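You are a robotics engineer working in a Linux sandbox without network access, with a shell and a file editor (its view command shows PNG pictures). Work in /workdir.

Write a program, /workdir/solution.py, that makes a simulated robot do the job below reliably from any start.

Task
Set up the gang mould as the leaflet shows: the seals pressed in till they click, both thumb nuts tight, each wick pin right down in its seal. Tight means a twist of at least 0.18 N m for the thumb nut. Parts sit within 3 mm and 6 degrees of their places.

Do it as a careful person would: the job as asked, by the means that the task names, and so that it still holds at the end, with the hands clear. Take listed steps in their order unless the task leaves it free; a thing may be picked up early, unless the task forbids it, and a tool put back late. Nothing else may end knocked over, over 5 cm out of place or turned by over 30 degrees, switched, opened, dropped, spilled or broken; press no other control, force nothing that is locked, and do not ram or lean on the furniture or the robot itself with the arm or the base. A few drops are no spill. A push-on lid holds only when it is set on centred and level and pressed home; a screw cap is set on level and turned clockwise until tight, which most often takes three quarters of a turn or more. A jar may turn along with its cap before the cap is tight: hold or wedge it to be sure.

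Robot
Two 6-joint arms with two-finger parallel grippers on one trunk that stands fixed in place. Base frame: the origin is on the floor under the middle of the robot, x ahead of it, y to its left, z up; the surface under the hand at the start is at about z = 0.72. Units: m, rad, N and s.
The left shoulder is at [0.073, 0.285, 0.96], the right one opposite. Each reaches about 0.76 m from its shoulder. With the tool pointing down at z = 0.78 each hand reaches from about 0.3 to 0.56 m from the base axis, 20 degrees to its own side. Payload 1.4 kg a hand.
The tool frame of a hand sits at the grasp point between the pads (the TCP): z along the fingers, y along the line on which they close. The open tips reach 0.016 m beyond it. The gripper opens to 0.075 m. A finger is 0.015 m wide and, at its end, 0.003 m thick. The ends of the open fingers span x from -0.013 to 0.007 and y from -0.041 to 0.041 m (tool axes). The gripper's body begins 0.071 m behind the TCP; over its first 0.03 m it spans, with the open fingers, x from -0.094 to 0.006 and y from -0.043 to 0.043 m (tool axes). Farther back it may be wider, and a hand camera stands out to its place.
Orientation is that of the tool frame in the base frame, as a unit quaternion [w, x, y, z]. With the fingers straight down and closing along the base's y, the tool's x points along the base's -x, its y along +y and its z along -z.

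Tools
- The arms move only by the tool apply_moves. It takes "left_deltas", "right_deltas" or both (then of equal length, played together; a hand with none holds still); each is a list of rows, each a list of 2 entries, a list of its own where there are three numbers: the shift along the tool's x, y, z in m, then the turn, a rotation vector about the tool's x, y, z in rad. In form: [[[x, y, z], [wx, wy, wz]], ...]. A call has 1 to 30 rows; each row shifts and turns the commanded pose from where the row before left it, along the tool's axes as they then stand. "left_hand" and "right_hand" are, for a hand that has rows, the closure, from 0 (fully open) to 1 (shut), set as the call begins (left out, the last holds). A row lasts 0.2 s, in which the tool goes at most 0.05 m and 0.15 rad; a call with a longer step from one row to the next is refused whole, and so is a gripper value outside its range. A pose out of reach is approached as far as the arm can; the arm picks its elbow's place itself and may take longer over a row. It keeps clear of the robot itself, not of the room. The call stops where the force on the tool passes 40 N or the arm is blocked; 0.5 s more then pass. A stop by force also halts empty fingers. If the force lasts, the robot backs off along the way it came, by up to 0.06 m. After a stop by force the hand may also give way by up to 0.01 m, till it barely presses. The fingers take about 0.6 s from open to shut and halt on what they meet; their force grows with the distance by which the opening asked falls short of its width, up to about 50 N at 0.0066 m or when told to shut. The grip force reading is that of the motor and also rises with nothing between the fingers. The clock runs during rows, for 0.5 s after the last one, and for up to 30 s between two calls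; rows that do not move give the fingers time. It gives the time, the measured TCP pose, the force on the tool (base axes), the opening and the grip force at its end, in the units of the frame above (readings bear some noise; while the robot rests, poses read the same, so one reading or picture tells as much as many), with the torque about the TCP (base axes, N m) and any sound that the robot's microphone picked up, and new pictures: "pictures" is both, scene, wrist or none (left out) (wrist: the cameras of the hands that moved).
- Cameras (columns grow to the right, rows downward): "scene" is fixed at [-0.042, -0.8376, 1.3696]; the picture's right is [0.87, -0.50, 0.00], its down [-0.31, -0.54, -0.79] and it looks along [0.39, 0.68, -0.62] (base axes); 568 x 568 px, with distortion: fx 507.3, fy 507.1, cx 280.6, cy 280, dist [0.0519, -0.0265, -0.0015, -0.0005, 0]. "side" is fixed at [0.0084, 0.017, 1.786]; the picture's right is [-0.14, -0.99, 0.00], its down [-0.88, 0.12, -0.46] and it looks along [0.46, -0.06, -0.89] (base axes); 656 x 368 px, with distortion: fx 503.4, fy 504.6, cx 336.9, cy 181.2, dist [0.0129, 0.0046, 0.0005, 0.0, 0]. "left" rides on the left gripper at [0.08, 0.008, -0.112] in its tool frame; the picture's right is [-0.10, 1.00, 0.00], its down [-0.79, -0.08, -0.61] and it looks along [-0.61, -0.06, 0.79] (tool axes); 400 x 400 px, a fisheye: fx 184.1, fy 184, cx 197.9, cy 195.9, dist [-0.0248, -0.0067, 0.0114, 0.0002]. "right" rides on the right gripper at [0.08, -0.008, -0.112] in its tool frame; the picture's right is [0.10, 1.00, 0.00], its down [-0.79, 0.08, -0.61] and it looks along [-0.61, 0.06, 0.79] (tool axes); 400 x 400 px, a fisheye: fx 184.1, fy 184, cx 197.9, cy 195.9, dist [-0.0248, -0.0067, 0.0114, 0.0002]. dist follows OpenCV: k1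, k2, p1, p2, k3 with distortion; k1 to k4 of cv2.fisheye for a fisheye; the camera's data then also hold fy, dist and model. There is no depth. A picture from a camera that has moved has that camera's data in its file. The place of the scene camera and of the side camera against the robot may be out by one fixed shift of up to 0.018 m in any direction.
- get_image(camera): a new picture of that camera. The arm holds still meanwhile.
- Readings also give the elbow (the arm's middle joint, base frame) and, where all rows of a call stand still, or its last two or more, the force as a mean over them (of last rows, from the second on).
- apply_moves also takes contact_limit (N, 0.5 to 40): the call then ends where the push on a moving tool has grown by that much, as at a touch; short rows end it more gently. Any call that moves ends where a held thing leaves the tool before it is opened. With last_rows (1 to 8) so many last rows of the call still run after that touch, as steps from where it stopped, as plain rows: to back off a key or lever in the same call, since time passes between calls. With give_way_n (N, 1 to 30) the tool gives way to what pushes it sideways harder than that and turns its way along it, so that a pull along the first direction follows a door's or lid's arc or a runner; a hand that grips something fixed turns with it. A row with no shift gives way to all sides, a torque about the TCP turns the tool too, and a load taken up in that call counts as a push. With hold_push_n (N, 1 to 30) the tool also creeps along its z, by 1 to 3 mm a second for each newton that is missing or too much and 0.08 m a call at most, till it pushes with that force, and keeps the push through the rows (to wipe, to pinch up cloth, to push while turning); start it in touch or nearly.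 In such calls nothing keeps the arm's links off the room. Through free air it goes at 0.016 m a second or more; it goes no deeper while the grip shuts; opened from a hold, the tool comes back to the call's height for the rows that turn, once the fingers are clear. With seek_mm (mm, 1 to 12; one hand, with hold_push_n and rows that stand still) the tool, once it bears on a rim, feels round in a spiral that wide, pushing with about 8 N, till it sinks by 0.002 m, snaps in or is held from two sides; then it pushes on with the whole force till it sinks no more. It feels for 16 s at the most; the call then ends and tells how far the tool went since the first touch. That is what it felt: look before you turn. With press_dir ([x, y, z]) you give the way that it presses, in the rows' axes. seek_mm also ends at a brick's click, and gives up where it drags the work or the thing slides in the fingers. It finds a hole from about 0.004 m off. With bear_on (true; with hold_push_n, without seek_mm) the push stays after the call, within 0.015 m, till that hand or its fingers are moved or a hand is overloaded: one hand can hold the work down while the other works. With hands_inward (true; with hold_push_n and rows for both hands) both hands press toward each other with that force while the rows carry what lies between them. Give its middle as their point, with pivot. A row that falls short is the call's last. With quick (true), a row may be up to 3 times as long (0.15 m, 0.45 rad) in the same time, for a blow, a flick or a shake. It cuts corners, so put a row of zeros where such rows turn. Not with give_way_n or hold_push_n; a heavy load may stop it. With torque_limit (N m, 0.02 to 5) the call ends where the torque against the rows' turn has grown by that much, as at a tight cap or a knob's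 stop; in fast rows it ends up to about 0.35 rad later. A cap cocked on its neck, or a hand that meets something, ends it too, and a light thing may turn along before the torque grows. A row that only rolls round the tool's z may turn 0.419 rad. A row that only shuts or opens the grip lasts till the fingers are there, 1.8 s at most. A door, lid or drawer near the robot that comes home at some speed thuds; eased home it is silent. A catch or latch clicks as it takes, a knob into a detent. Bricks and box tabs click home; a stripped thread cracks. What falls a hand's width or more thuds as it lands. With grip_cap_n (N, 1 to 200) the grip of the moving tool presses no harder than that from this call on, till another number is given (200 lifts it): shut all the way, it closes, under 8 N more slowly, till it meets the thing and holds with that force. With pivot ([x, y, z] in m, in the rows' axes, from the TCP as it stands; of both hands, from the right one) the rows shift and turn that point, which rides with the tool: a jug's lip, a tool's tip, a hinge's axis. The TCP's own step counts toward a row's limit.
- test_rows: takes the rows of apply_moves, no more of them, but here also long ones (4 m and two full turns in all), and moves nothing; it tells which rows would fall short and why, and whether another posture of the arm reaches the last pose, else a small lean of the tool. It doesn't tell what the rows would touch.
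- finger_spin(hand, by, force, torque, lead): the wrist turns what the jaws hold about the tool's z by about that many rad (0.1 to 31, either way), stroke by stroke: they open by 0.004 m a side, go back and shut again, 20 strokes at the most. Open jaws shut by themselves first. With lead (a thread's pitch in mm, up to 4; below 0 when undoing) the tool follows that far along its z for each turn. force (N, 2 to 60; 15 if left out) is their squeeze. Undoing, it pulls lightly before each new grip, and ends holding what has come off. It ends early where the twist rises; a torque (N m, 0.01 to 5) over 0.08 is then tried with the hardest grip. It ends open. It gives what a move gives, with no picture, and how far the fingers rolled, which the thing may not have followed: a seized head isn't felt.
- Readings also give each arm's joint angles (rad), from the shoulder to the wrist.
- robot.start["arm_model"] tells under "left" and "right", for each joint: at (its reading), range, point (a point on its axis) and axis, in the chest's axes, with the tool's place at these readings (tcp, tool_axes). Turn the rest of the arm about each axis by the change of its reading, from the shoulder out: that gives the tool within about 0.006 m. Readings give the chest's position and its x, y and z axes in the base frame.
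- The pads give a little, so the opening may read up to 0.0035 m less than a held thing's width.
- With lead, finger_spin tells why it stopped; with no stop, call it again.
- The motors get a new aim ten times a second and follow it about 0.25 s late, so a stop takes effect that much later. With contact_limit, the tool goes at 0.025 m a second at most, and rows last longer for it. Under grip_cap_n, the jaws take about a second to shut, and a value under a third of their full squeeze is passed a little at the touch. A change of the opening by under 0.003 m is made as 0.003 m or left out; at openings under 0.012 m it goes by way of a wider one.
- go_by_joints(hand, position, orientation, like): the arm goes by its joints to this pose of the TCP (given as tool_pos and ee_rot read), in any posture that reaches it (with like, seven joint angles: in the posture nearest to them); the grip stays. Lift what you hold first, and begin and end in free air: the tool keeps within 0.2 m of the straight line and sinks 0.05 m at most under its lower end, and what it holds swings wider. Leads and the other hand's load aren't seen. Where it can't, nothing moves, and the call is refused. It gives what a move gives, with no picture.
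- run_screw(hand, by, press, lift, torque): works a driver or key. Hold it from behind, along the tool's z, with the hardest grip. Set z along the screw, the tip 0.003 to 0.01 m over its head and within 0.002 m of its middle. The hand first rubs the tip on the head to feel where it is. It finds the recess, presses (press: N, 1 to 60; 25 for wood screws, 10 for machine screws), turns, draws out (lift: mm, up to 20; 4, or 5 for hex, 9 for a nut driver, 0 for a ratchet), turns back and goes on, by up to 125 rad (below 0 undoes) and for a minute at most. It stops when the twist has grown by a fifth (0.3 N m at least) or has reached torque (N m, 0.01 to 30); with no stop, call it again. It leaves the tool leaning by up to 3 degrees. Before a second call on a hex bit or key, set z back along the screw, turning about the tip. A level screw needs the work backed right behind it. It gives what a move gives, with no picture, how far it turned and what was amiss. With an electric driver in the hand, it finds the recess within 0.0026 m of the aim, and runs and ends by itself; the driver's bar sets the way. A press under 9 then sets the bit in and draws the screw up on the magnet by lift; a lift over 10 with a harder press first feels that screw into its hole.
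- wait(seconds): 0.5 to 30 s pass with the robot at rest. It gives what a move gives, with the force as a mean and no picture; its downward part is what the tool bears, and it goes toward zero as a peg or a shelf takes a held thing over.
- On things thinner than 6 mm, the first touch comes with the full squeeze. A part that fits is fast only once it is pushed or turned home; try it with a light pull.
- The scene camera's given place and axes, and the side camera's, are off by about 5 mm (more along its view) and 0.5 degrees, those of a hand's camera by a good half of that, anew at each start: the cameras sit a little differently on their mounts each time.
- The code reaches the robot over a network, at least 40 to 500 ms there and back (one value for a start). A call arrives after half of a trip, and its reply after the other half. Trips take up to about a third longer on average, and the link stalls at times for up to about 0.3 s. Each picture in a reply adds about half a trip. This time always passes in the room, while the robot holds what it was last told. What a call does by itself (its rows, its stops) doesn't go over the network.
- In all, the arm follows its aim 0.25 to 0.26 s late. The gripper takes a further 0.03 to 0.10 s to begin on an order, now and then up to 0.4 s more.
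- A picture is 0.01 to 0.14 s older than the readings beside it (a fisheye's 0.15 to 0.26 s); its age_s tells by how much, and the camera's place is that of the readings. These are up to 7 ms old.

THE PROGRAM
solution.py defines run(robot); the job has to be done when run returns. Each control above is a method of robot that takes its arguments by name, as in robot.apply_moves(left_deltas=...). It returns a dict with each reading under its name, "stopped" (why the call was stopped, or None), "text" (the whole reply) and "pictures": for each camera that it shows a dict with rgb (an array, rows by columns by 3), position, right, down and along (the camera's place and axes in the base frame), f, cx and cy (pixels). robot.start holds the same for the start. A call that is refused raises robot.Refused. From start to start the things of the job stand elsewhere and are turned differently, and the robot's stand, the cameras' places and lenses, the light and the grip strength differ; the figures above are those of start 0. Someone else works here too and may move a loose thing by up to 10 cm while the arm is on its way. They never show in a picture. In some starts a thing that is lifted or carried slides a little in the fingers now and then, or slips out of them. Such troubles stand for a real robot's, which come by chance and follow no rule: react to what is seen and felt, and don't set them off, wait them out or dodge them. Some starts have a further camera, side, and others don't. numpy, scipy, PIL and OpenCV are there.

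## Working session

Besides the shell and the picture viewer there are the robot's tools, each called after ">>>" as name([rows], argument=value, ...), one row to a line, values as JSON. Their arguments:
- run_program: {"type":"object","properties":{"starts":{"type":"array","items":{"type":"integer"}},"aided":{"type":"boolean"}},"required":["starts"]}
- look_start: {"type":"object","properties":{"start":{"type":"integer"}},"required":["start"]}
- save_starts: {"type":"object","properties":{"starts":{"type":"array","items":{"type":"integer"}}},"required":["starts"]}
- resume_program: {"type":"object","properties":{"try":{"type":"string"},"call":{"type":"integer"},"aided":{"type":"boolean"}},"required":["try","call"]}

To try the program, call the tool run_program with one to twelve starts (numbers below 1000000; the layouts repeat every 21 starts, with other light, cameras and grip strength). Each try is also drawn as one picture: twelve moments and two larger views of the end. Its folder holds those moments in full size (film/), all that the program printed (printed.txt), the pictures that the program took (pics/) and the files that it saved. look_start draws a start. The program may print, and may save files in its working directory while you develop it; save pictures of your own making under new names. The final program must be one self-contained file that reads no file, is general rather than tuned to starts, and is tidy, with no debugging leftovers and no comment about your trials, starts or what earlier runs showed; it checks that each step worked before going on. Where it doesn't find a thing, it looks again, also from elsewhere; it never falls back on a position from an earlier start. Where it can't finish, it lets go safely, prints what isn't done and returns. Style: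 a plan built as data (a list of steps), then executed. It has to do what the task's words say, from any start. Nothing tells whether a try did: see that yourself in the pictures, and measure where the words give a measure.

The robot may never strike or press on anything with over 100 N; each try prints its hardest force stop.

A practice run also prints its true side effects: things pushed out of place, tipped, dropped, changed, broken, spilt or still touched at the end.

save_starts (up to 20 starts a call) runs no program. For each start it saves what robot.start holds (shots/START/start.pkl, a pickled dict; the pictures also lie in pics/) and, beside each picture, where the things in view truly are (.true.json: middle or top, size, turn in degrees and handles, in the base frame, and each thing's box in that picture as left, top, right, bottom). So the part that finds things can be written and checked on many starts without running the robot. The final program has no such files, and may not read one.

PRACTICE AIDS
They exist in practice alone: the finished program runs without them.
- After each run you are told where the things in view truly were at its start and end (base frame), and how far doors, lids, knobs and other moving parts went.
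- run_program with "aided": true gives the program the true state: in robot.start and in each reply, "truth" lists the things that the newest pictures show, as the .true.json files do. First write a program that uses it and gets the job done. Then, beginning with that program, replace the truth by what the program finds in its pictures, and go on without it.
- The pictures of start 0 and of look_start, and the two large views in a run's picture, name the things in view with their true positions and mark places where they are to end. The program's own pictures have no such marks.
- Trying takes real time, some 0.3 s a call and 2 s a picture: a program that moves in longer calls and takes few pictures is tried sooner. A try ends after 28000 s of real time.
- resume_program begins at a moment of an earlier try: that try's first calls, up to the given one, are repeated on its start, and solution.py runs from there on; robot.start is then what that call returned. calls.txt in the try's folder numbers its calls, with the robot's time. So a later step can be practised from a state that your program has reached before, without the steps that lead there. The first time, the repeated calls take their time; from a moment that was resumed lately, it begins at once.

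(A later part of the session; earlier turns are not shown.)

>>> run_program(starts=[201,202,203,204,205,206,207,208,209,210,211,212])

```text
start 201: the program ran to its end; ended at 1447 s after 756 calls; force stops 0; side effects: none; picture: runs/042_start201/film.png
truly, at the start (base frame, m): mould tube middle [0.49, 0.143, 0.772], turned -176.0 degrees; centring cap middle [0.255, -0.188, 0.729], turned -30.0 degrees; wick pin middle [0.559, -0.316, 0.797], turned -90.0 degrees; mould tube middle [0.615, 0.328, 0.772], turned -62.0 degrees; centring cap middle [0.314, -0.308, 0.729], turned 128.0 degrees; wick pin middle [0.559, -0.362, 0.797], turned -90.0 degrees; mould tube middle [0.485, 0.241, 0.772], turned 143.0 degrees; centring cap middle [0.666, -0.521, 0.729], turned 34.0 degrees; wick pin middle [0.56, -0.407, 0.797], turned -90.0 degrees; mould tube middle [0.526, 0.333, 0.772], turned 155.0 degrees; centring cap middle [0.368, -0.397, 0.729], turned 52.0 degrees; wick pin middle [0.561, -0.454, 0.797], turned -90.0 degrees; clamp plate middle [0.34, -0.085, 0.736], turned -90.0 degrees; tip seal middle [0.326, 0.151, 0.729], turned -97.0 degrees; tip seal middle [0.329, 0.299, 0.729], turned 43.0 degrees; tip seal middle [0.396, 0.145, 0.729], turned -89.0 degrees
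truly, at the end (base frame, m): mould tube middle [0.474, -0.166, 0.792], turned 145.0 degrees; centring cap middle [0.475, -0.111, 0.846], turned -141.0 degrees; wick pin middle [0.475, -0.111, 0.808], turned -50.0 degrees; mould tube middle [0.475, -0.004, 0.792], turned -116.0 degrees; centring cap middle [0.474, -0.058, 0.846], turned -119.0 degrees; wick pin middle [0.475, -0.003, 0.808], turned -40.0 degrees; mould tube middle [0.475, -0.112, 0.792], turned 102.0 degrees; centring cap middle [0.474, -0.165, 0.846], turned 85.0 degrees; wick pin middle [0.475, -0.058, 0.808], turned -50.0 degrees; mould tube middle [0.474, -0.058, 0.792], turned 106.0 degrees; centring cap middle [0.475, -0.004, 0.846], turned 108.0 degrees; wick pin middle [0.474, -0.166, 0.808], turned -30.0 degrees; clamp plate middle [0.475, -0.086, 0.82], turned -90.0 degrees; tip seal middle [0.475, -0.166, 0.741], turned -5.0 degrees; tip seal middle [0.475, -0.004, 0.741], turned -98.0 degrees; tip seal middle [0.475, -0.112, 0.741], turned -128.0 degrees
Could not yet lay the clamp plate over the tubes: the right arm stopped: stopped in row 6 (right hand): the held thing left the tool; the commanded pose is now the measured one.
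Could not yet screw thumb nut 1 tight: the nut sticks on its way down.
Could not yet screw thumb nut 1 tight: the nut sticks on its way down.
The mould is set up.

start 202: the program ran to its end; ended at 1324 s after 623 calls; force stops 0; side effects: none; picture: runs/042_start202/film.png
truly, at the start (base frame, m): mould tube middle [0.511, 0.379, 0.772], turned 105.0 degrees; centring cap middle [0.354, -0.362, 0.729], turned -85.0 degrees; wick pin middle [0.609, -0.216, 0.797], turned -90.0 degrees; mould tube middle [0.344, 0.39, 0.772], turned 64.0 degrees; centring cap middle [0.312, -0.142, 0.729], turned -107.0 degrees; wick pin middle [0.609, -0.262, 0.797], turned -90.0 degrees; mould tube middle [0.508, 0.456, 0.772], turned 83.0 degrees; centring cap middle [0.656, -0.439, 0.729], turned -62.0 degrees; wick pin middle [0.61, -0.307, 0.797], turned -90.0 degrees; mould tube middle [0.586, 0.289, 0.772], turned 105.0 degrees; centring cap middle [0.546, -0.319, 0.729], turned 61.0 degrees; wick pin middle [0.611, -0.354, 0.797], turned -90.0 degrees; clamp plate middle [0.39, 0.015, 0.736], turned -90.0 degrees; tip seal middle [0.379, 0.289, 0.729], turned -107.0 degrees; tip seal middle [0.31, 0.231, 0.729], turned 169.0 degrees; tip seal middle [0.488, 0.241, 0.729], turned -53.0 degrees
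truly, at the end (base frame, m): mould tube middle [0.525, -0.012, 0.792], turned 37.0 degrees; centring cap middle [0.524, -0.013, 0.846], turned 7.0 degrees; wick pin middle [0.524, 0.096, 0.808], turned -54.0 degrees; mould tube middle [0.524, 0.096, 0.792], turned -15.0 degrees; centring cap middle [0.524, 0.096, 0.846], turned -75.0 degrees; wick pin middle [0.524, -0.013, 0.808], turned -65.0 degrees; mould tube middle [0.524, 0.042, 0.792], turned 15.0 degrees; centring cap middle [0.524, -0.066, 0.846], turned -9.0 degrees; wick pin middle [0.524, -0.066, 0.808], turned -53.0 degrees; mould tube middle [0.524, -0.066, 0.792], turned 66.0 degrees; centring cap middle [0.524, 0.042, 0.846], turned 112.0 degrees; wick pin middle [0.524, 0.042, 0.808], turned -43.0 degrees; clamp plate middle [0.525, 0.015, 0.82], turned -90.0 degrees; tip seal middle [0.525, -0.012, 0.741], turned -156.0 degrees; tip seal middle [0.525, 0.042, 0.741], turned -160.0 degrees; tip seal middle [0.525, -0.066, 0.741], turned -114.0 degrees
The mould is set up.

start 203: the program ran to its end; ended at 1405 s after 687 calls; force stops 0; side effects: none; picture: runs/042_start203/film.png
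truly, at the start (base frame, m): mould tube middle [0.715, 0.287, 0.772], turned -177.0 degrees; centring cap middle [0.453, -0.224, 0.729], turned -115.0 degrees; wick pin middle [0.609, -0.216, 0.797], turned -90.0 degrees; mould tube middle [0.531, 0.415, 0.772], turned -49.0 degrees; centring cap middle [0.369, -0.256, 0.729], turned -126.0 degrees; wick pin middle [0.609, -0.262, 0.797], turned -90.0 degrees; mould tube middle [0.59, 0.248, 0.772], turned 101.0 degrees; centring cap middle [0.305, 0.005, 0.729], turned -145.0 degrees; wick pin middle [0.61, -0.307, 0.797], turned -90.0 degrees; mould tube middle [0.541, 0.341, 0.772], turned -178.0 degrees; centring cap middle [0.706, -0.286, 0.729], turned 140.0 degrees; wick pin middle [0.611, -0.354, 0.797], turned -90.0 degrees; clamp plate middle [0.39, 0.015, 0.736], turned -90.0 degrees; tip seal middle [0.38, 0.25, 0.729], turned -82.0 degrees; tip seal middle [0.401, 0.416, 0.729], turned 170.0 degrees; tip seal middle [0.464, 0.231, 0.729], turned -62.0 degrees
truly, at the end (base frame, m): mould tube middle [0.525, 0.096, 0.792], turned 152.0 degrees; centring cap middle [0.524, 0.041, 0.846], turned -75.0 degrees; wick pin middle [0.525, -0.067, 0.808], turned -70.0 degrees; mould tube middle [0.525, -0.067, 0.792], turned -98.0 degrees; centring cap middle [0.525, -0.013, 0.846], turned -101.0 degrees; wick pin middle [0.524, 0.041, 0.808], turned -52.0 degrees; mould tube middle [0.525, 0.042, 0.792], turned 52.0 degrees; centring cap middle [0.526, 0.097, 0.846], turned -116.0 degrees; wick pin middle [0.525, -0.013, 0.808], turned -62.0 degrees; mould tube middle [0.525, -0.012, 0.792], turned 142.0 degrees; centring cap middle [0.525, -0.067, 0.846], turned -137.0 degrees; wick pin middle [0.526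, 0.096, 0.808], turned -39.0 degrees; clamp plate middle [0.524, 0.015, 0.82], turned -90.0 degrees; tip seal middle [0.525, 0.042, 0.741], turned -103.0 degrees; tip seal middle [0.525, -0.012, 0.741], turned 120.0 degrees; tip seal middle [0.525, 0.096, 0.741], turned -84.0 degrees
The mould is set up.

start 204: the program ran to its end; ended at 1620 s after 794 calls; force stops 0; side effects: none; picture: runs/042_start204/film.png
truly, at the start (base frame, m): mould tube middle [0.565, 0.242, 0.772], turned 1.0 degrees; centring cap middle [0.348, -0.251, 0.729], turned 6.0 degrees; wick pin middle [0.609, -0.266, 0.797], turned -90.0 degrees; mould tube middle [0.537, 0.335, 0.772], turned 179.0 degrees; centring cap middle [0.366, -0.406, 0.729], turned -6.0 degrees; wick pin middle [0.609, -0.312, 0.797], turned -90.0 degrees; mould tube middle [0.45, 0.42, 0.772], turned 128.0 degrees; centring cap middle [0.319, -0.107, 0.729], turned -173.0 degrees; wick pin middle [0.61, -0.357, 0.797], turned -90.0 degrees; mould tube middle [0.61, 0.326, 0.772], turned 47.0 degrees; centring cap middle [0.452, -0.328, 0.729], turned 87.0 degrees; wick pin middle [0.611, -0.404, 0.797], turned -90.0 degrees; clamp plate middle [0.39, -0.035, 0.736], turned -90.0 degrees; tip seal middle [0.317, 0.161, 0.729], turned -77.0 degrees; tip seal middle [0.33, 0.283, 0.729], turned -3.0 degrees; tip seal middle [0.537, 0.17, 0.729], turned -25.0 degrees
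truly, at the end (base frame, m): mould tube middle [0.525, -0.062, 0.792], turned -34.0 degrees; centring cap middle [0.525, -0.061, 0.846], turned 15.0 degrees; wick pin middle [0.523, 0.046, 0.808], turned -52.0 degrees; mould tube middle [0.524, -0.008, 0.792], turned 143.0 degrees; centring cap middle [0.523, -0.008, 0.846], turned 83.0 degrees; wick pin middle [0.523, -0.008, 0.808], turned -62.0 degrees; mould tube middle [0.524, -0.116, 0.792], turned 64.0 degrees; centring cap middle [0.523, 0.046, 0.846], turned -145.0 degrees; wick pin middle [0.525, -0.061, 0.808], turned -52.0 degrees; mould tube middle [0.524, 0.046, 0.792], turned 5.0 degrees; centring cap middle [0.524, -0.116, 0.846], turned -168.0 degrees; wick pin middle [0.524, -0.116, 0.808], turned -62.0 degrees; clamp plate middle [0.525, -0.035, 0.82], turned -90.0 degrees; tip seal middle [0.525, -0.116, 0.741], turned -78.0 degrees; tip seal middle [0.525, -0.008, 0.741], turned 15.0 degrees; tip seal middle [0.525, 0.046, 0.741], turned -78.0 degrees
Could not yet stand tube 2 on its seal: the left arm stopped: stopped in row 4 (left hand): the held thing left the tool; the commanded pose is now the measured one.
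Could not yet lay the clamp plate over the tubes: the right arm stopped: stopped in row 5 (right hand): the held thing left the tool; the commanded pose is now the measured one.
Could not yet set cap 2 on its tube: the cap is not where it was.
The mould is set up.

start 205: the program ran to its end; ended at 1513 s after 682 calls; force stops 0; side effects: none; picture: runs/042_start205/film.png
truly, at the start (base frame, m): mould tube middle [0.511, 0.43, 0.772], turned 109.0 degrees; centring cap middle [0.313, -0.326, 0.729], turned -28.0 degrees; wick pin middle [0.509, -0.216, 0.797], turned -90.0 degrees; mould tube middle [0.388, 0.427, 0.772], turned 107.0 degrees; centring cap middle [0.281, -0.221, 0.729], turned 87.0 degrees; wick pin middle [0.509, -0.262, 0.797], turned -90.0 degrees; mould tube middle [0.586, 0.359, 0.772], turned -175.0 degrees; centring cap middle [0.546, -0.454, 0.729], turned 54.0 degrees; wick pin middle [0.51, -0.307, 0.797], turned -90.0 degrees; mould tube middle [0.443, 0.281, 0.772], turned 1.0 degrees; centring cap middle [0.687, -0.262, 0.729], turned -27.0 degrees; wick pin middle [0.511, -0.354, 0.797], turned -90.0 degrees; clamp plate middle [0.29, 0.015, 0.736], turned -90.0 degrees; tip seal middle [0.279, 0.231, 0.729], turned -150.0 degrees; tip seal middle [0.231, 0.345, 0.729], turned -123.0 degrees; tip seal middle [0.394, 0.212, 0.729], turned -91.0 degrees
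truly, at the end (base frame, m): mould tube middle [0.425, 0.042, 0.792], turned 16.0 degrees; centring cap middle [0.424, -0.013, 0.846], turned 100.0 degrees; wick pin middle [0.424, -0.066, 0.808], turned -52.0 degrees; mould tube middle [0.425, -0.066, 0.792], turned 35.0 degrees; centring cap middle [0.425, 0.095, 0.846], turned 125.0 degrees; wick pin middle [0.425, -0.013, 0.808], turned -62.0 degrees; mould tube middle [0.425, 0.096, 0.792], turned 112.0 degrees; centring cap middle [0.425, 0.042, 0.846], turned 121.0 degrees; wick pin middle [0.425, 0.042, 0.808], turned -53.0 degrees; mould tube middle [0.425, -0.012, 0.792], turned -73.0 degrees; centring cap middle [0.424, -0.066, 0.846], turned -25.0 degrees; wick pin middle [0.425, 0.095, 0.808], turned -42.0 degrees; clamp plate middle [0.425, 0.015, 0.82], turned -90.0 degrees; tip seal middle [0.425, -0.066, 0.741], turned -32.0 degrees; tip seal middle [0.425, 0.042, 0.741], turned -84.0 degrees; tip seal middle [0.425, 0.096, 0.741], turned 9.0 degrees
Could not yet screw thumb nut 1 tight: the right arm stopped: stopped in row 11 (right hand): the held thing left the tool; the commanded pose is now the measured one.
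Could not yet screw thumb nut 1 tight: the nut is not at its place.
The mould is set up.

start 206: the program ran to its end; ended at 1287 s after 652 calls; force stops 0; side effects: none; picture: runs/042_start206/film.png
truly, at the start (base frame, m): mould tube middle [0.538, 0.187, 0.772], turned -33.0 degrees; centring cap middle [0.401, -0.24, 0.729], turned 159.0 degrees; wick pin middle [0.609, -0.266, 0.797], turned -90.0 degrees; mould tube middle [0.464, 0.36, 0.772], turned 112.0 degrees; centring cap middle [0.342, -0.451, 0.729], turned -94.0 degrees; wick pin middle [0.609, -0.312, 0.797], turned -90.0 degrees; mould tube middle [0.663, 0.26, 0.772], turned -6.0 degrees; centring cap middle [0.718, -0.297, 0.729], turned -77.0 degrees; wick pin middle [0.61, -0.357, 0.797], turned -90.0 degrees; mould tube middle [0.546, 0.281, 0.772], turned -4.0 degrees; centring cap middle [0.557, -0.465, 0.729], turned -77.0 degrees; wick pin middle [0.611, -0.404, 0.797], turned -90.0 degrees; clamp plate middle [0.39, -0.035, 0.736], turned -90.0 degrees; tip seal middle [0.327, 0.217, 0.729], turned 119.0 degrees; tip seal middle [0.337, 0.322, 0.729], turned -108.0 degrees; tip seal middle [0.425, 0.184, 0.729], turned -92.0 degrees
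truly, at the end (base frame, m): mould tube middle [0.524, -0.008, 0.792], turned -62.0 degrees; centring cap middle [0.524, 0.045, 0.846], turned -178.0 degrees; wick pin middle [0.524, 0.045, 0.808], turned -51.0 degrees; mould tube middle [0.525, -0.116, 0.792], turned 63.0 degrees; centring cap middle [0.524, -0.008, 0.846], turned 7.0 degrees; wick pin middle [0.524, -0.008, 0.808], turned -62.0 degrees; mould tube middle [0.525, 0.045, 0.792], turned -58.0 degrees; centring cap middle [0.523, -0.117, 0.846], turned 1.0 degrees; wick pin middle [0.524, -0.063, 0.808], turned -50.0 degrees; mould tube middle [0.524, -0.063, 0.792], turned -48.0 degrees; centring cap middle [0.523, -0.063, 0.846], turned 7.0 degrees; wick pin middle [0.524, -0.117, 0.808], turned -59.0 degrees; clamp plate middle [0.524, -0.035, 0.82], turned -90.0 degrees; tip seal middle [0.525, -0.008, 0.741], turned 136.0 degrees; tip seal middle [0.525, 0.046, 0.741], turned 152.0 degrees; tip seal middle [0.525, -0.116, 0.741], turned -134.0 degrees
The mould is set up.

start 207: the program ran to its end; ended at 1297 s after 649 calls; force stops 0; side effects: none; picture: runs/042_start207/film.png
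truly, at the start (base frame, m): mould tube middle [0.518, 0.136, 0.772], turned -96.0 degrees; centring cap middle [0.29, -0.345, 0.729], turned -64.0 degrees; wick pin middle [0.559, -0.316, 0.797], turned -90.0 degrees; mould tube middle [0.502, 0.265, 0.772], turned -109.0 degrees; centring cap middle [0.474, -0.474, 0.729], turned 54.0 degrees; wick pin middle [0.559, -0.362, 0.797], turned -90.0 degrees; mould tube middle [0.467, 0.346, 0.772], turned 3.0 degrees; centring cap middle [0.658, -0.426, 0.729], turned 15.0 degrees; wick pin middle [0.56, -0.407, 0.797], turned -90.0 degrees; mould tube middle [0.676, 0.211, 0.772], turned 68.0 degrees; centring cap middle [0.284, -0.485, 0.729], turned 56.0 degrees; wick pin middle [0.561, -0.454, 0.797], turned -90.0 degrees; clamp plate middle [0.34, -0.085, 0.736], turned -90.0 degrees; tip seal middle [0.295, 0.133, 0.729], turned -106.0 degrees; tip seal middle [0.399, 0.275, 0.729], turned 102.0 degrees; tip seal middle [0.41, 0.135, 0.729], turned -90.0 degrees
truly, at the end (base frame, m): mould tube middle [0.475, -0.166, 0.792], turned -126.0 degrees; centring cap middle [0.474, -0.113, 0.846], turned 63.0 degrees; wick pin middle [0.474, -0.005, 0.808], turned -55.0 degrees; mould tube middle [0.474, -0.058, 0.792], turned -157.0 degrees; centring cap middle [0.473, -0.059, 0.846], turned 173.0 degrees; wick pin middle [0.474, -0.058, 0.808], turned -54.0 degrees; mould tube middle [0.475, -0.112, 0.792], turned -57.0 degrees; centring cap middle [0.473, -0.166, 0.846], turned 114.0 degrees; wick pin middle [0.474, -0.112, 0.808], turned -58.0 degrees; mould tube middle [0.475, -0.004, 0.792], turned 16.0 degrees; centring cap middle [0.474, -0.005, 0.846], turned 163.0 degrees; wick pin middle [0.474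, -0.166, 0.808], turned -56.0 degrees; clamp plate middle [0.475, -0.085, 0.82], turned -90.0 degrees; tip seal middle [0.475, -0.166, 0.741], turned -167.0 degrees; tip seal middle [0.475, -0.058, 0.741], turned 82.0 degrees; tip seal middle [0.475, -0.004, 0.741], turned -122.0 degrees
The mould is set up.

start 208: the program ran to its end; ended at 1428 s after 676 calls; force stops 0; side effects: none; picture: runs/042_start208/film.png
truly, at the start (base frame, m): mould tube middle [0.297, 0.158, 0.772], turned 76.0 degrees; centring cap middle [0.646, -0.4, 0.729], turned 166.0 degrees; wick pin middle [0.559, -0.366, 0.797], turned -90.0 degrees; mould tube middle [0.509, 0.103, 0.772], turned -60.0 degrees; centring cap middle [0.26, -0.309, 0.729], turned 61.0 degrees; wick pin middle [0.559, -0.412, 0.797], turned -90.0 degrees; mould tube middle [0.617, 0.15, 0.772], turned 51.0 degrees; centring cap middle [0.474, -0.487, 0.729], turned 137.0 degrees; wick pin middle [0.56, -0.457, 0.797], turned -90.0 degrees; mould tube middle [0.444, 0.26, 0.772], turned 129.0 degrees; centring cap middle [0.301, -0.557, 0.729], turned 24.0 degrees; wick pin middle [0.561, -0.504, 0.797], turned -90.0 degrees; clamp plate middle [0.34, -0.135, 0.736], turned -90.0 degrees; tip seal middle [0.267, 0.045, 0.729], turned -85.0 degrees; tip seal middle [0.354, 0.259, 0.729], turned 106.0 degrees; tip seal middle [0.381, 0.09, 0.729], turned -109.0 degrees
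truly, at the end (base frame, m): mould tube middle [0.474, -0.216, 0.792], turned 27.0 degrees; centring cap middle [0.474, -0.217, 0.846], turned -102.0 degrees; wick pin middle [0.474, -0.054, 0.808], turned -51.0 degrees; mould tube middle [0.474, -0.162, 0.792], turned -39.0 degrees; centring cap middle [0.474, -0.162, 0.846], turned 93.0 degrees; wick pin middle [0.474, -0.109, 0.808], turned -61.0 degrees; mould tube middle [0.474, -0.054, 0.792], turned 12.0 degrees; centring cap middle [0.473, -0.109, 0.846], turned -69.0 degrees; wick pin middle [0.474, -0.162, 0.808], turned -51.0 degrees; mould tube middle [0.474, -0.108, 0.792], turned 111.0 degrees; centring cap middle [0.473, -0.054, 0.846], turned 105.0 degrees; wick pin middle [0.474, -0.216, 0.808], turned -61.0 degrees; clamp plate middle [0.474, -0.135, 0.82], turned -90.0 degrees; tip seal middle [0.475, -0.162, 0.741], turned -136.0 degrees; tip seal middle [0.475, -0.054, 0.741], turned 126.0 degrees; tip seal middle [0.475, -0.216, 0.741], turned -106.0 degrees
Could not yet stand tube 3 on its seal: the left arm stopped: stopped in row 7 (left hand): the held thing left the tool; the commanded pose is now the measured one.
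The mould is set up.

start 209: the program ran to its end; ended at 1358 s after 630 calls; force stops 0; side effects: none; picture: runs/042_start209/film.png
truly, at the start (base frame, m): mould tube middle [0.24, -0.085, 0.772], turned 70.0 degrees; centring cap middle [0.31, -0.465, 0.729], turned 177.0 degrees; wick pin middle [0.559, -0.366, 0.797], turned -90.0 degrees; mould tube middle [0.402, 0.295, 0.772], turned -47.0 degrees; centring cap middle [0.391, -0.507, 0.729], turned -120.0 degrees; wick pin middle [0.559, -0.412, 0.797], turned -90.0 degrees; mould tube middle [0.494, 0.079, 0.772], turned 58.0 degrees; centring cap middle [0.325, -0.347, 0.729], turned -16.0 degrees; wick pin middle [0.56, -0.457, 0.797], turned -90.0 degrees; mould tube middle [0.463, 0.156, 0.772], turned 92.0 degrees; centring cap middle [0.504, -0.568, 0.729], turned 93.0 degrees; wick pin middle [0.561, -0.504, 0.797], turned -90.0 degrees; clamp plate middle [0.34, -0.135, 0.736], turned -90.0 degrees; tip seal middle [0.325, 0.107, 0.729], turned 0.0 degrees; tip seal middle [0.33, 0.277, 0.729], turned -114.0 degrees; tip seal middle [0.397, 0.094, 0.729], turned -78.0 degrees
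truly, at the end (base frame, m): mould tube middle [0.474, -0.216, 0.792], turned 60.0 degrees; centring cap middle [0.474, -0.107, 0.846], turned -54.0 degrees; wick pin middle [0.474, -0.054, 0.808], turned -50.0 degrees; mould tube middle [0.475, -0.054, 0.792], turned -97.0 degrees; centring cap middle [0.474, -0.054, 0.846], turned -49.0 degrees; wick pin middle [0.474, -0.108, 0.808], turned -60.0 degrees; mould tube middle [0.474, -0.162, 0.792], turned 68.0 degrees; centring cap middle [0.474, -0.161, 0.846], turned -22.0 degrees; wick pin middle [0.474, -0.161, 0.808], turned -49.0 degrees; mould tube middle [0.474, -0.108, 0.792], turned 60.0 degrees; centring cap middle [0.473, -0.216, 0.846], turned 90.0 degrees; wick pin middle [0.474, -0.216, 0.808], turned -60.0 degrees; clamp plate middle [0.474, -0.135, 0.82], turned -90.0 degrees; tip seal middle [0.475, -0.216, 0.741], turned 33.0 degrees; tip seal middle [0.475, -0.054, 0.741], turned -112.0 degrees; tip seal middle [0.475, -0.162, 0.741], turned -120.0 degrees
The mould is set up.

start 210: the program ran to its end; ended at 1519 s after 722 calls; force stops 0; side effects: none; picture: runs/042_start210/film.png
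truly, at the start (base frame, m): mould tube middle [0.263, -0.019, 0.772], turned -95.0 degrees; centring cap middle [0.556, -0.224, 0.729], turned -9.0 degrees; wick pin middle [0.559, -0.316, 0.797], turned -90.0 degrees; mould tube middle [0.464, 0.217, 0.772], turned 19.0 degrees; centring cap middle [0.341, -0.332, 0.729], turned 80.0 degrees; wick pin middle [0.559, -0.362, 0.797], turned -90.0 degrees; mould tube middle [0.627, 0.21, 0.772], turned 52.0 degrees; centring cap middle [0.418, -0.318, 0.729], turned -104.0 degrees; wick pin middle [0.56, -0.407, 0.797], turned -90.0 degrees; mould tube middle [0.516, 0.334, 0.772], turned 174.0 degrees; centring cap middle [0.355, -0.55, 0.729], turned 24.0 degrees; wick pin middle [0.561, -0.454, 0.797], turned -90.0 degrees; clamp plate middle [0.34, -0.085, 0.736], turned -90.0 degrees; tip seal middle [0.292, 0.127, 0.729], turned -106.0 degrees; tip seal middle [0.298, 0.261, 0.729], turned -115.0 degrees; tip seal middle [0.376, 0.136, 0.729], turned -97.0 degrees
truly, at the end (base frame, m): mould tube middle [0.475, -0.166, 0.792], turned -116.0 degrees; centring cap middle [0.474, -0.167, 0.846], turned -160.0 degrees; wick pin middle [0.474, -0.004, 0.808], turned -43.0 degrees; mould tube middle [0.474, -0.112, 0.792], turned -24.0 degrees; centring cap middle [0.473, -0.059, 0.846], turned 170.0 degrees; wick pin middle [0.474, -0.059, 0.808], turned -52.0 degrees; mould tube middle [0.474, -0.004, 0.792], turned 3.0 degrees; centring cap middle [0.473, -0.113, 0.846], turned -114.0 degrees; wick pin middle [0.473, -0.113, 0.808], turned -53.0 degrees; mould tube middle [0.474, -0.059, 0.792], turned 112.0 degrees; centring cap middle [0.474, -0.004, 0.846], turned 108.0 degrees; wick pin middle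 [0.474, -0.166, 0.808], turned -53.0 degrees; clamp plate middle [0.475, -0.086, 0.82], turned -90.0 degrees; tip seal middle [0.475, -0.166, 0.741], turned -121.0 degrees; tip seal middle [0.475, -0.058, 0.741], turned -94.0 degrees; tip seal middle [0.475, -0.112, 0.741], turned -125.0 degrees
Could not yet bring out the parts that stand behind the mould: the cap is not where it was.
The mould is set up.

start 211: the program ran to its end; ended at 1488 s after 706 calls; force stops 0; side effects: none; picture: runs/042_start211/film.png
truly, at the start (base frame, m): mould tube middle [0.413, 0.264, 0.772], turned -55.0 degrees; centring cap middle [0.586, -0.282, 0.729], turned 101.0 degrees; wick pin middle [0.509, -0.216, 0.797], turned -90.0 degrees; mould tube middle [0.399, 0.441, 0.772], turned -148.0 degrees; centring cap middle [0.25, -0.288, 0.729], turned 110.0 degrees; wick pin middle [0.509, -0.262, 0.797], turned -90.0 degrees; mould tube middle [0.562, 0.31, 0.772], turned -7.0 degrees; centring cap middle [0.294, -0.377, 0.729], turned 172.0 degrees; wick pin middle [0.51, -0.307, 0.797], turned -90.0 degrees; mould tube middle [0.649, 0.331, 0.772], turned 164.0 degrees; centring cap middle [0.509, -0.067, 0.729], turned 101.0 degrees; wick pin middle [0.511, -0.354, 0.797], turned -90.0 degrees; clamp plate middle [0.29, 0.015, 0.736], turned -90.0 degrees; tip seal middle [0.228, 0.292, 0.729], turned -25.0 degrees; tip seal middle [0.241, 0.425, 0.729], turned 43.0 degrees; tip seal middle [0.337, 0.209, 0.729], turned -93.0 degrees
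truly, at the end (base frame, m): mould tube middle [0.425, -0.066, 0.792], turned -104.0 degrees; centring cap middle [0.424, -0.067, 0.846], turned -136.0 degrees; wick pin middle [0.424, -0.067, 0.808], turned -70.0 degrees; mould tube middle [0.425, -0.012, 0.792], turned 93.0 degrees; centring cap middle [0.424, -0.012, 0.846], turned -24.0 degrees; wick pin middle [0.424, 0.042, 0.808], turned -52.0 degrees; mould tube middle [0.425, 0.042, 0.792], turned -96.0 degrees; centring cap middle [0.424, 0.042, 0.846], turned -60.0 degrees; wick pin middle [0.424, -0.012, 0.808], turned -51.0 degrees; mould tube middle [0.425, 0.096, 0.792], turned 115.0 degrees; centring cap middle [0.425, 0.097, 0.846], turned 150.0 degrees; wick pin middle [0.425, 0.097, 0.808], turned -31.0 degrees; clamp plate middle [0.425, 0.015, 0.82], turned -90.0 degrees; tip seal middle [0.425, 0.096, 0.741], turned -135.0 degrees; tip seal middle [0.425, -0.012, 0.741], turned 43.0 degrees; tip seal middle [0.425, -0.066, 0.741], turned 57.0 degrees
Could not yet stand tube 2 on its seal: the left arm stopped: stopped in row 6 (left hand): the held thing left the tool; the commanded pose is now the measured one.
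The mould is set up.

start 212: the program ran to its end; ended at 1286 s after 627 calls; force stops 0; side effects: none; picture: runs/042_start212/film.png
truly, at the start (base frame, m): mould tube middle [0.487, 0.451, 0.772], turned -102.0 degrees; centring cap middle [0.321, -0.049, 0.729], turned 83.0 degrees; wick pin middle [0.609, -0.216, 0.797], turned -90.0 degrees; mould tube middle [0.622, 0.249, 0.772], turned 61.0 degrees; centring cap middle [0.387, -0.374, 0.729], turned 105.0 degrees; wick pin middle [0.609, -0.262, 0.797], turned -90.0 degrees; mould tube middle [0.34, 0.42, 0.772], turned -29.0 degrees; centring cap middle [0.382, -0.197, 0.729], turned -160.0 degrees; wick pin middle [0.61, -0.307, 0.797], turned -90.0 degrees; mould tube middle [0.63, 0.389, 0.772], turned -48.0 degrees; centring cap middle [0.536, -0.41, 0.729], turned -87.0 degrees; wick pin middle [0.611, -0.354, 0.797], turned -90.0 degrees; clamp plate middle [0.39, 0.015, 0.736], turned -90.0 degrees; tip seal middle [0.32, 0.188, 0.729], turned -23.0 degrees; tip seal middle [0.328, 0.274, 0.729], turned -129.0 degrees; tip seal middle [0.524, 0.249, 0.729], turned -99.0 degrees
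truly, at the end (base frame, m): mould tube middle [0.524, -0.066, 0.792], turned 177.0 degrees; centring cap middle [0.524, 0.095, 0.846], turned 101.0 degrees; wick pin middle [0.525, -0.066, 0.808], turned -72.0 degrees; mould tube middle [0.525, 0.042, 0.792], turned 20.0 degrees; centring cap middle [0.525, -0.011, 0.846], turned 175.0 degrees; wick pin middle [0.525, -0.011, 0.808], turned -63.0 degrees; mould tube middle [0.524, -0.012, 0.792], turned -121.0 degrees; centring cap middle [0.525, 0.041, 0.846], turned -141.0 degrees; wick pin middle [0.525, 0.041, 0.808], turned -53.0 degrees; mould tube middle [0.524, 0.096, 0.792], turned -109.0 degrees; centring cap middle [0.525, -0.066, 0.846], turned 1.0 degrees; wick pin middle [0.524, 0.096, 0.808], turned -53.0 degrees; clamp plate middle [0.525, 0.015, 0.82], turned -90.0 degrees; tip seal middle [0.525, -0.012, 0.741], turned -54.0 degrees; tip seal middle [0.525, 0.096, 0.741], turned 110.0 degrees; tip seal middle [0.525, 0.042, 0.741], turned -121.0 degrees
The mould is set up.
```

```bash
cd /workdir; ls runs/042_start205; head -5 runs/042_start205/calls.txt | cut -c1-300; grep -n "torque" runs/042_start205/calls.txt | cut -c1-260; grep -c "snap" runs/042_start205/calls.txt; ls runs/042_start205/film; tail -5 runs/042_start205/printed.txt
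```

```text
calls.txt
film
film.png
pics
printed.txt
solution.py
1 1.2 s go_by_joints
2 2.3 s go_by_joints
3 4.1 s apply_moves
4 5.1 s apply_moves
5 7.2 s apply_moves
0
00_0s.png
01_37s.png
02_110s.png
03_156s.png
04_242s.png
05_337s.png
06_520s.png
07_742s.png
08_925s.png
09_1086s.png
10_1340s.png
11_1513s.png
Could not yet screw thumb nut 1 tight: the right arm stopped: stopped in row 11 (right hand): the held thing left the tool; the commanded pose is now the measured one.
Could not yet screw thumb nut 1 tight: the nut is not at its place.
The mould is set up.
```

```bash
cd /workdir && python - <<'E'
import cv2, glob, numpy as np
ims=[]
for d in sorted(glob.glob('runs/042_*')):
    f=sorted(glob.glob(d+'/film/*.png'))[-1]; im=cv2.imread(f)
    b,g,r=[im[...,k].astype(int) for k in range(3)]
    m=(b-r>45)&(b>90); m=cv2.morphologyEx(m.astype(np.uint8),cv2.MORPH_CLOSE,np.ones((21,21),np.uint8))
    n,lab,st,c=cv2.connectedComponentsWithStats(m); k=1+st[1:,4].argmax(); x,y=c[k]
    crop=cv2.getRectSubPix(im,(200,200),(x,y-10)); crop=cv2.resize(crop,(400,400),interpolation=cv2.INTER_CUBIC)
    ims.append(cv2.putText(crop,d[-3:],(5,20),0,0.7,(0,255,255),2))
cv2.imwrite('tmp/ends.png',np.vstack([np.hstack(ims[i:i+4]) for i in range(0,12,4)]))
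E
```

```text
(no output)
```

View /workdir/tmp/ends.png

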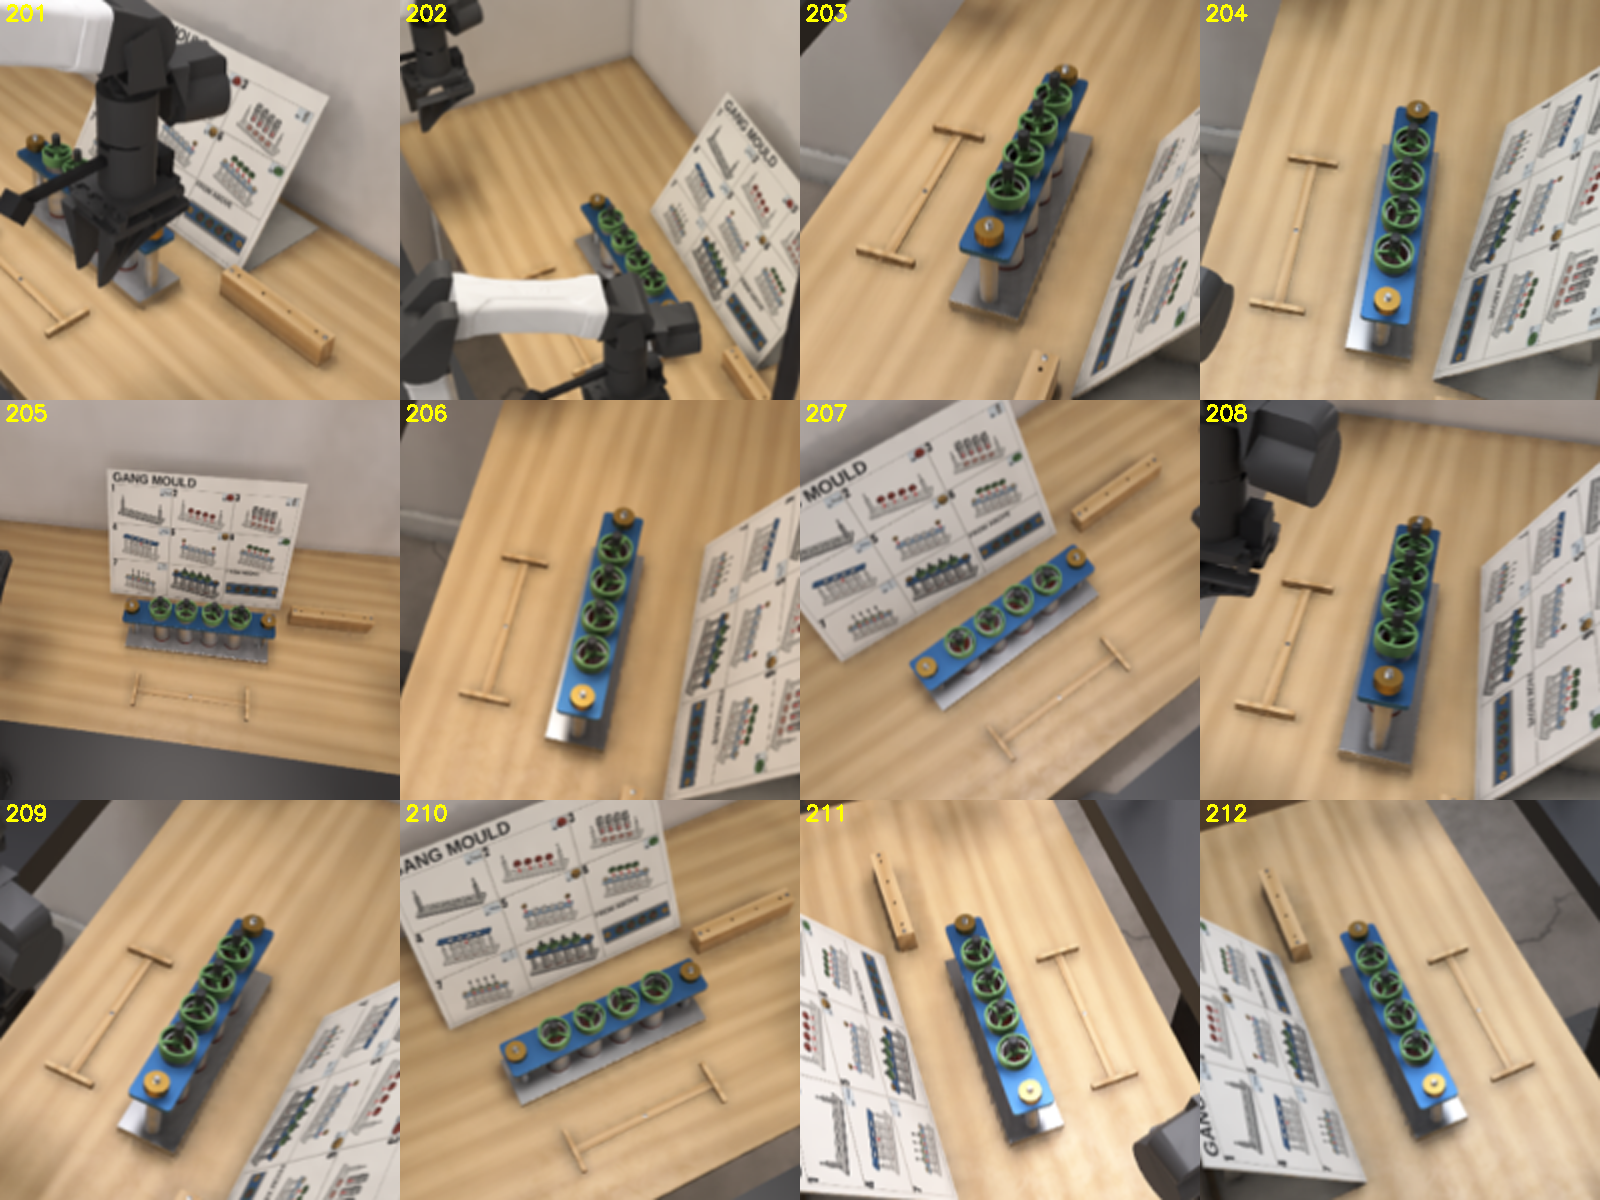

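```bash
cd /workdir && python - <<'E'
import cv2, glob, numpy as np
rows=[]
for s in (201,202,205):
    fs=sorted(glob.glob('runs/042_start%d/pics/*.png'%s)); fs=[f for f in fs if 'left' in f or 'right' in f]
    # pictures late in the run in which brass shows most
    sc=[]
    for f in fs[-75:]:
        im=cv2.imread(f).astype(float); b,g,r=im[...,0],im[...,1],im[...,2]
        blue=cv2.dilate(((b-r>35)).astype(np.uint8),np.ones((25,25),np.uint8))>0
        m=(r>1.25*g*0.95)&(g>1.7*b)&(r>60)&blue
        sc.append((m.sum(),f))
    best=sorted(sorted(sc,reverse=True)[:8],key=lambda t:t[1])
    pick=best[1::2]
    rows.append(np.hstack([cv2.putText(cv2.imread(f),'%d %s'%(s,f.split('/')[-1][:-4]),(5,20),0,0.6,(0,255,255),2) for _,f in pick]))
cv2.imwrite('tmp/nuts.png',np.vstack(rows))
E
```

```text
(no output)
```

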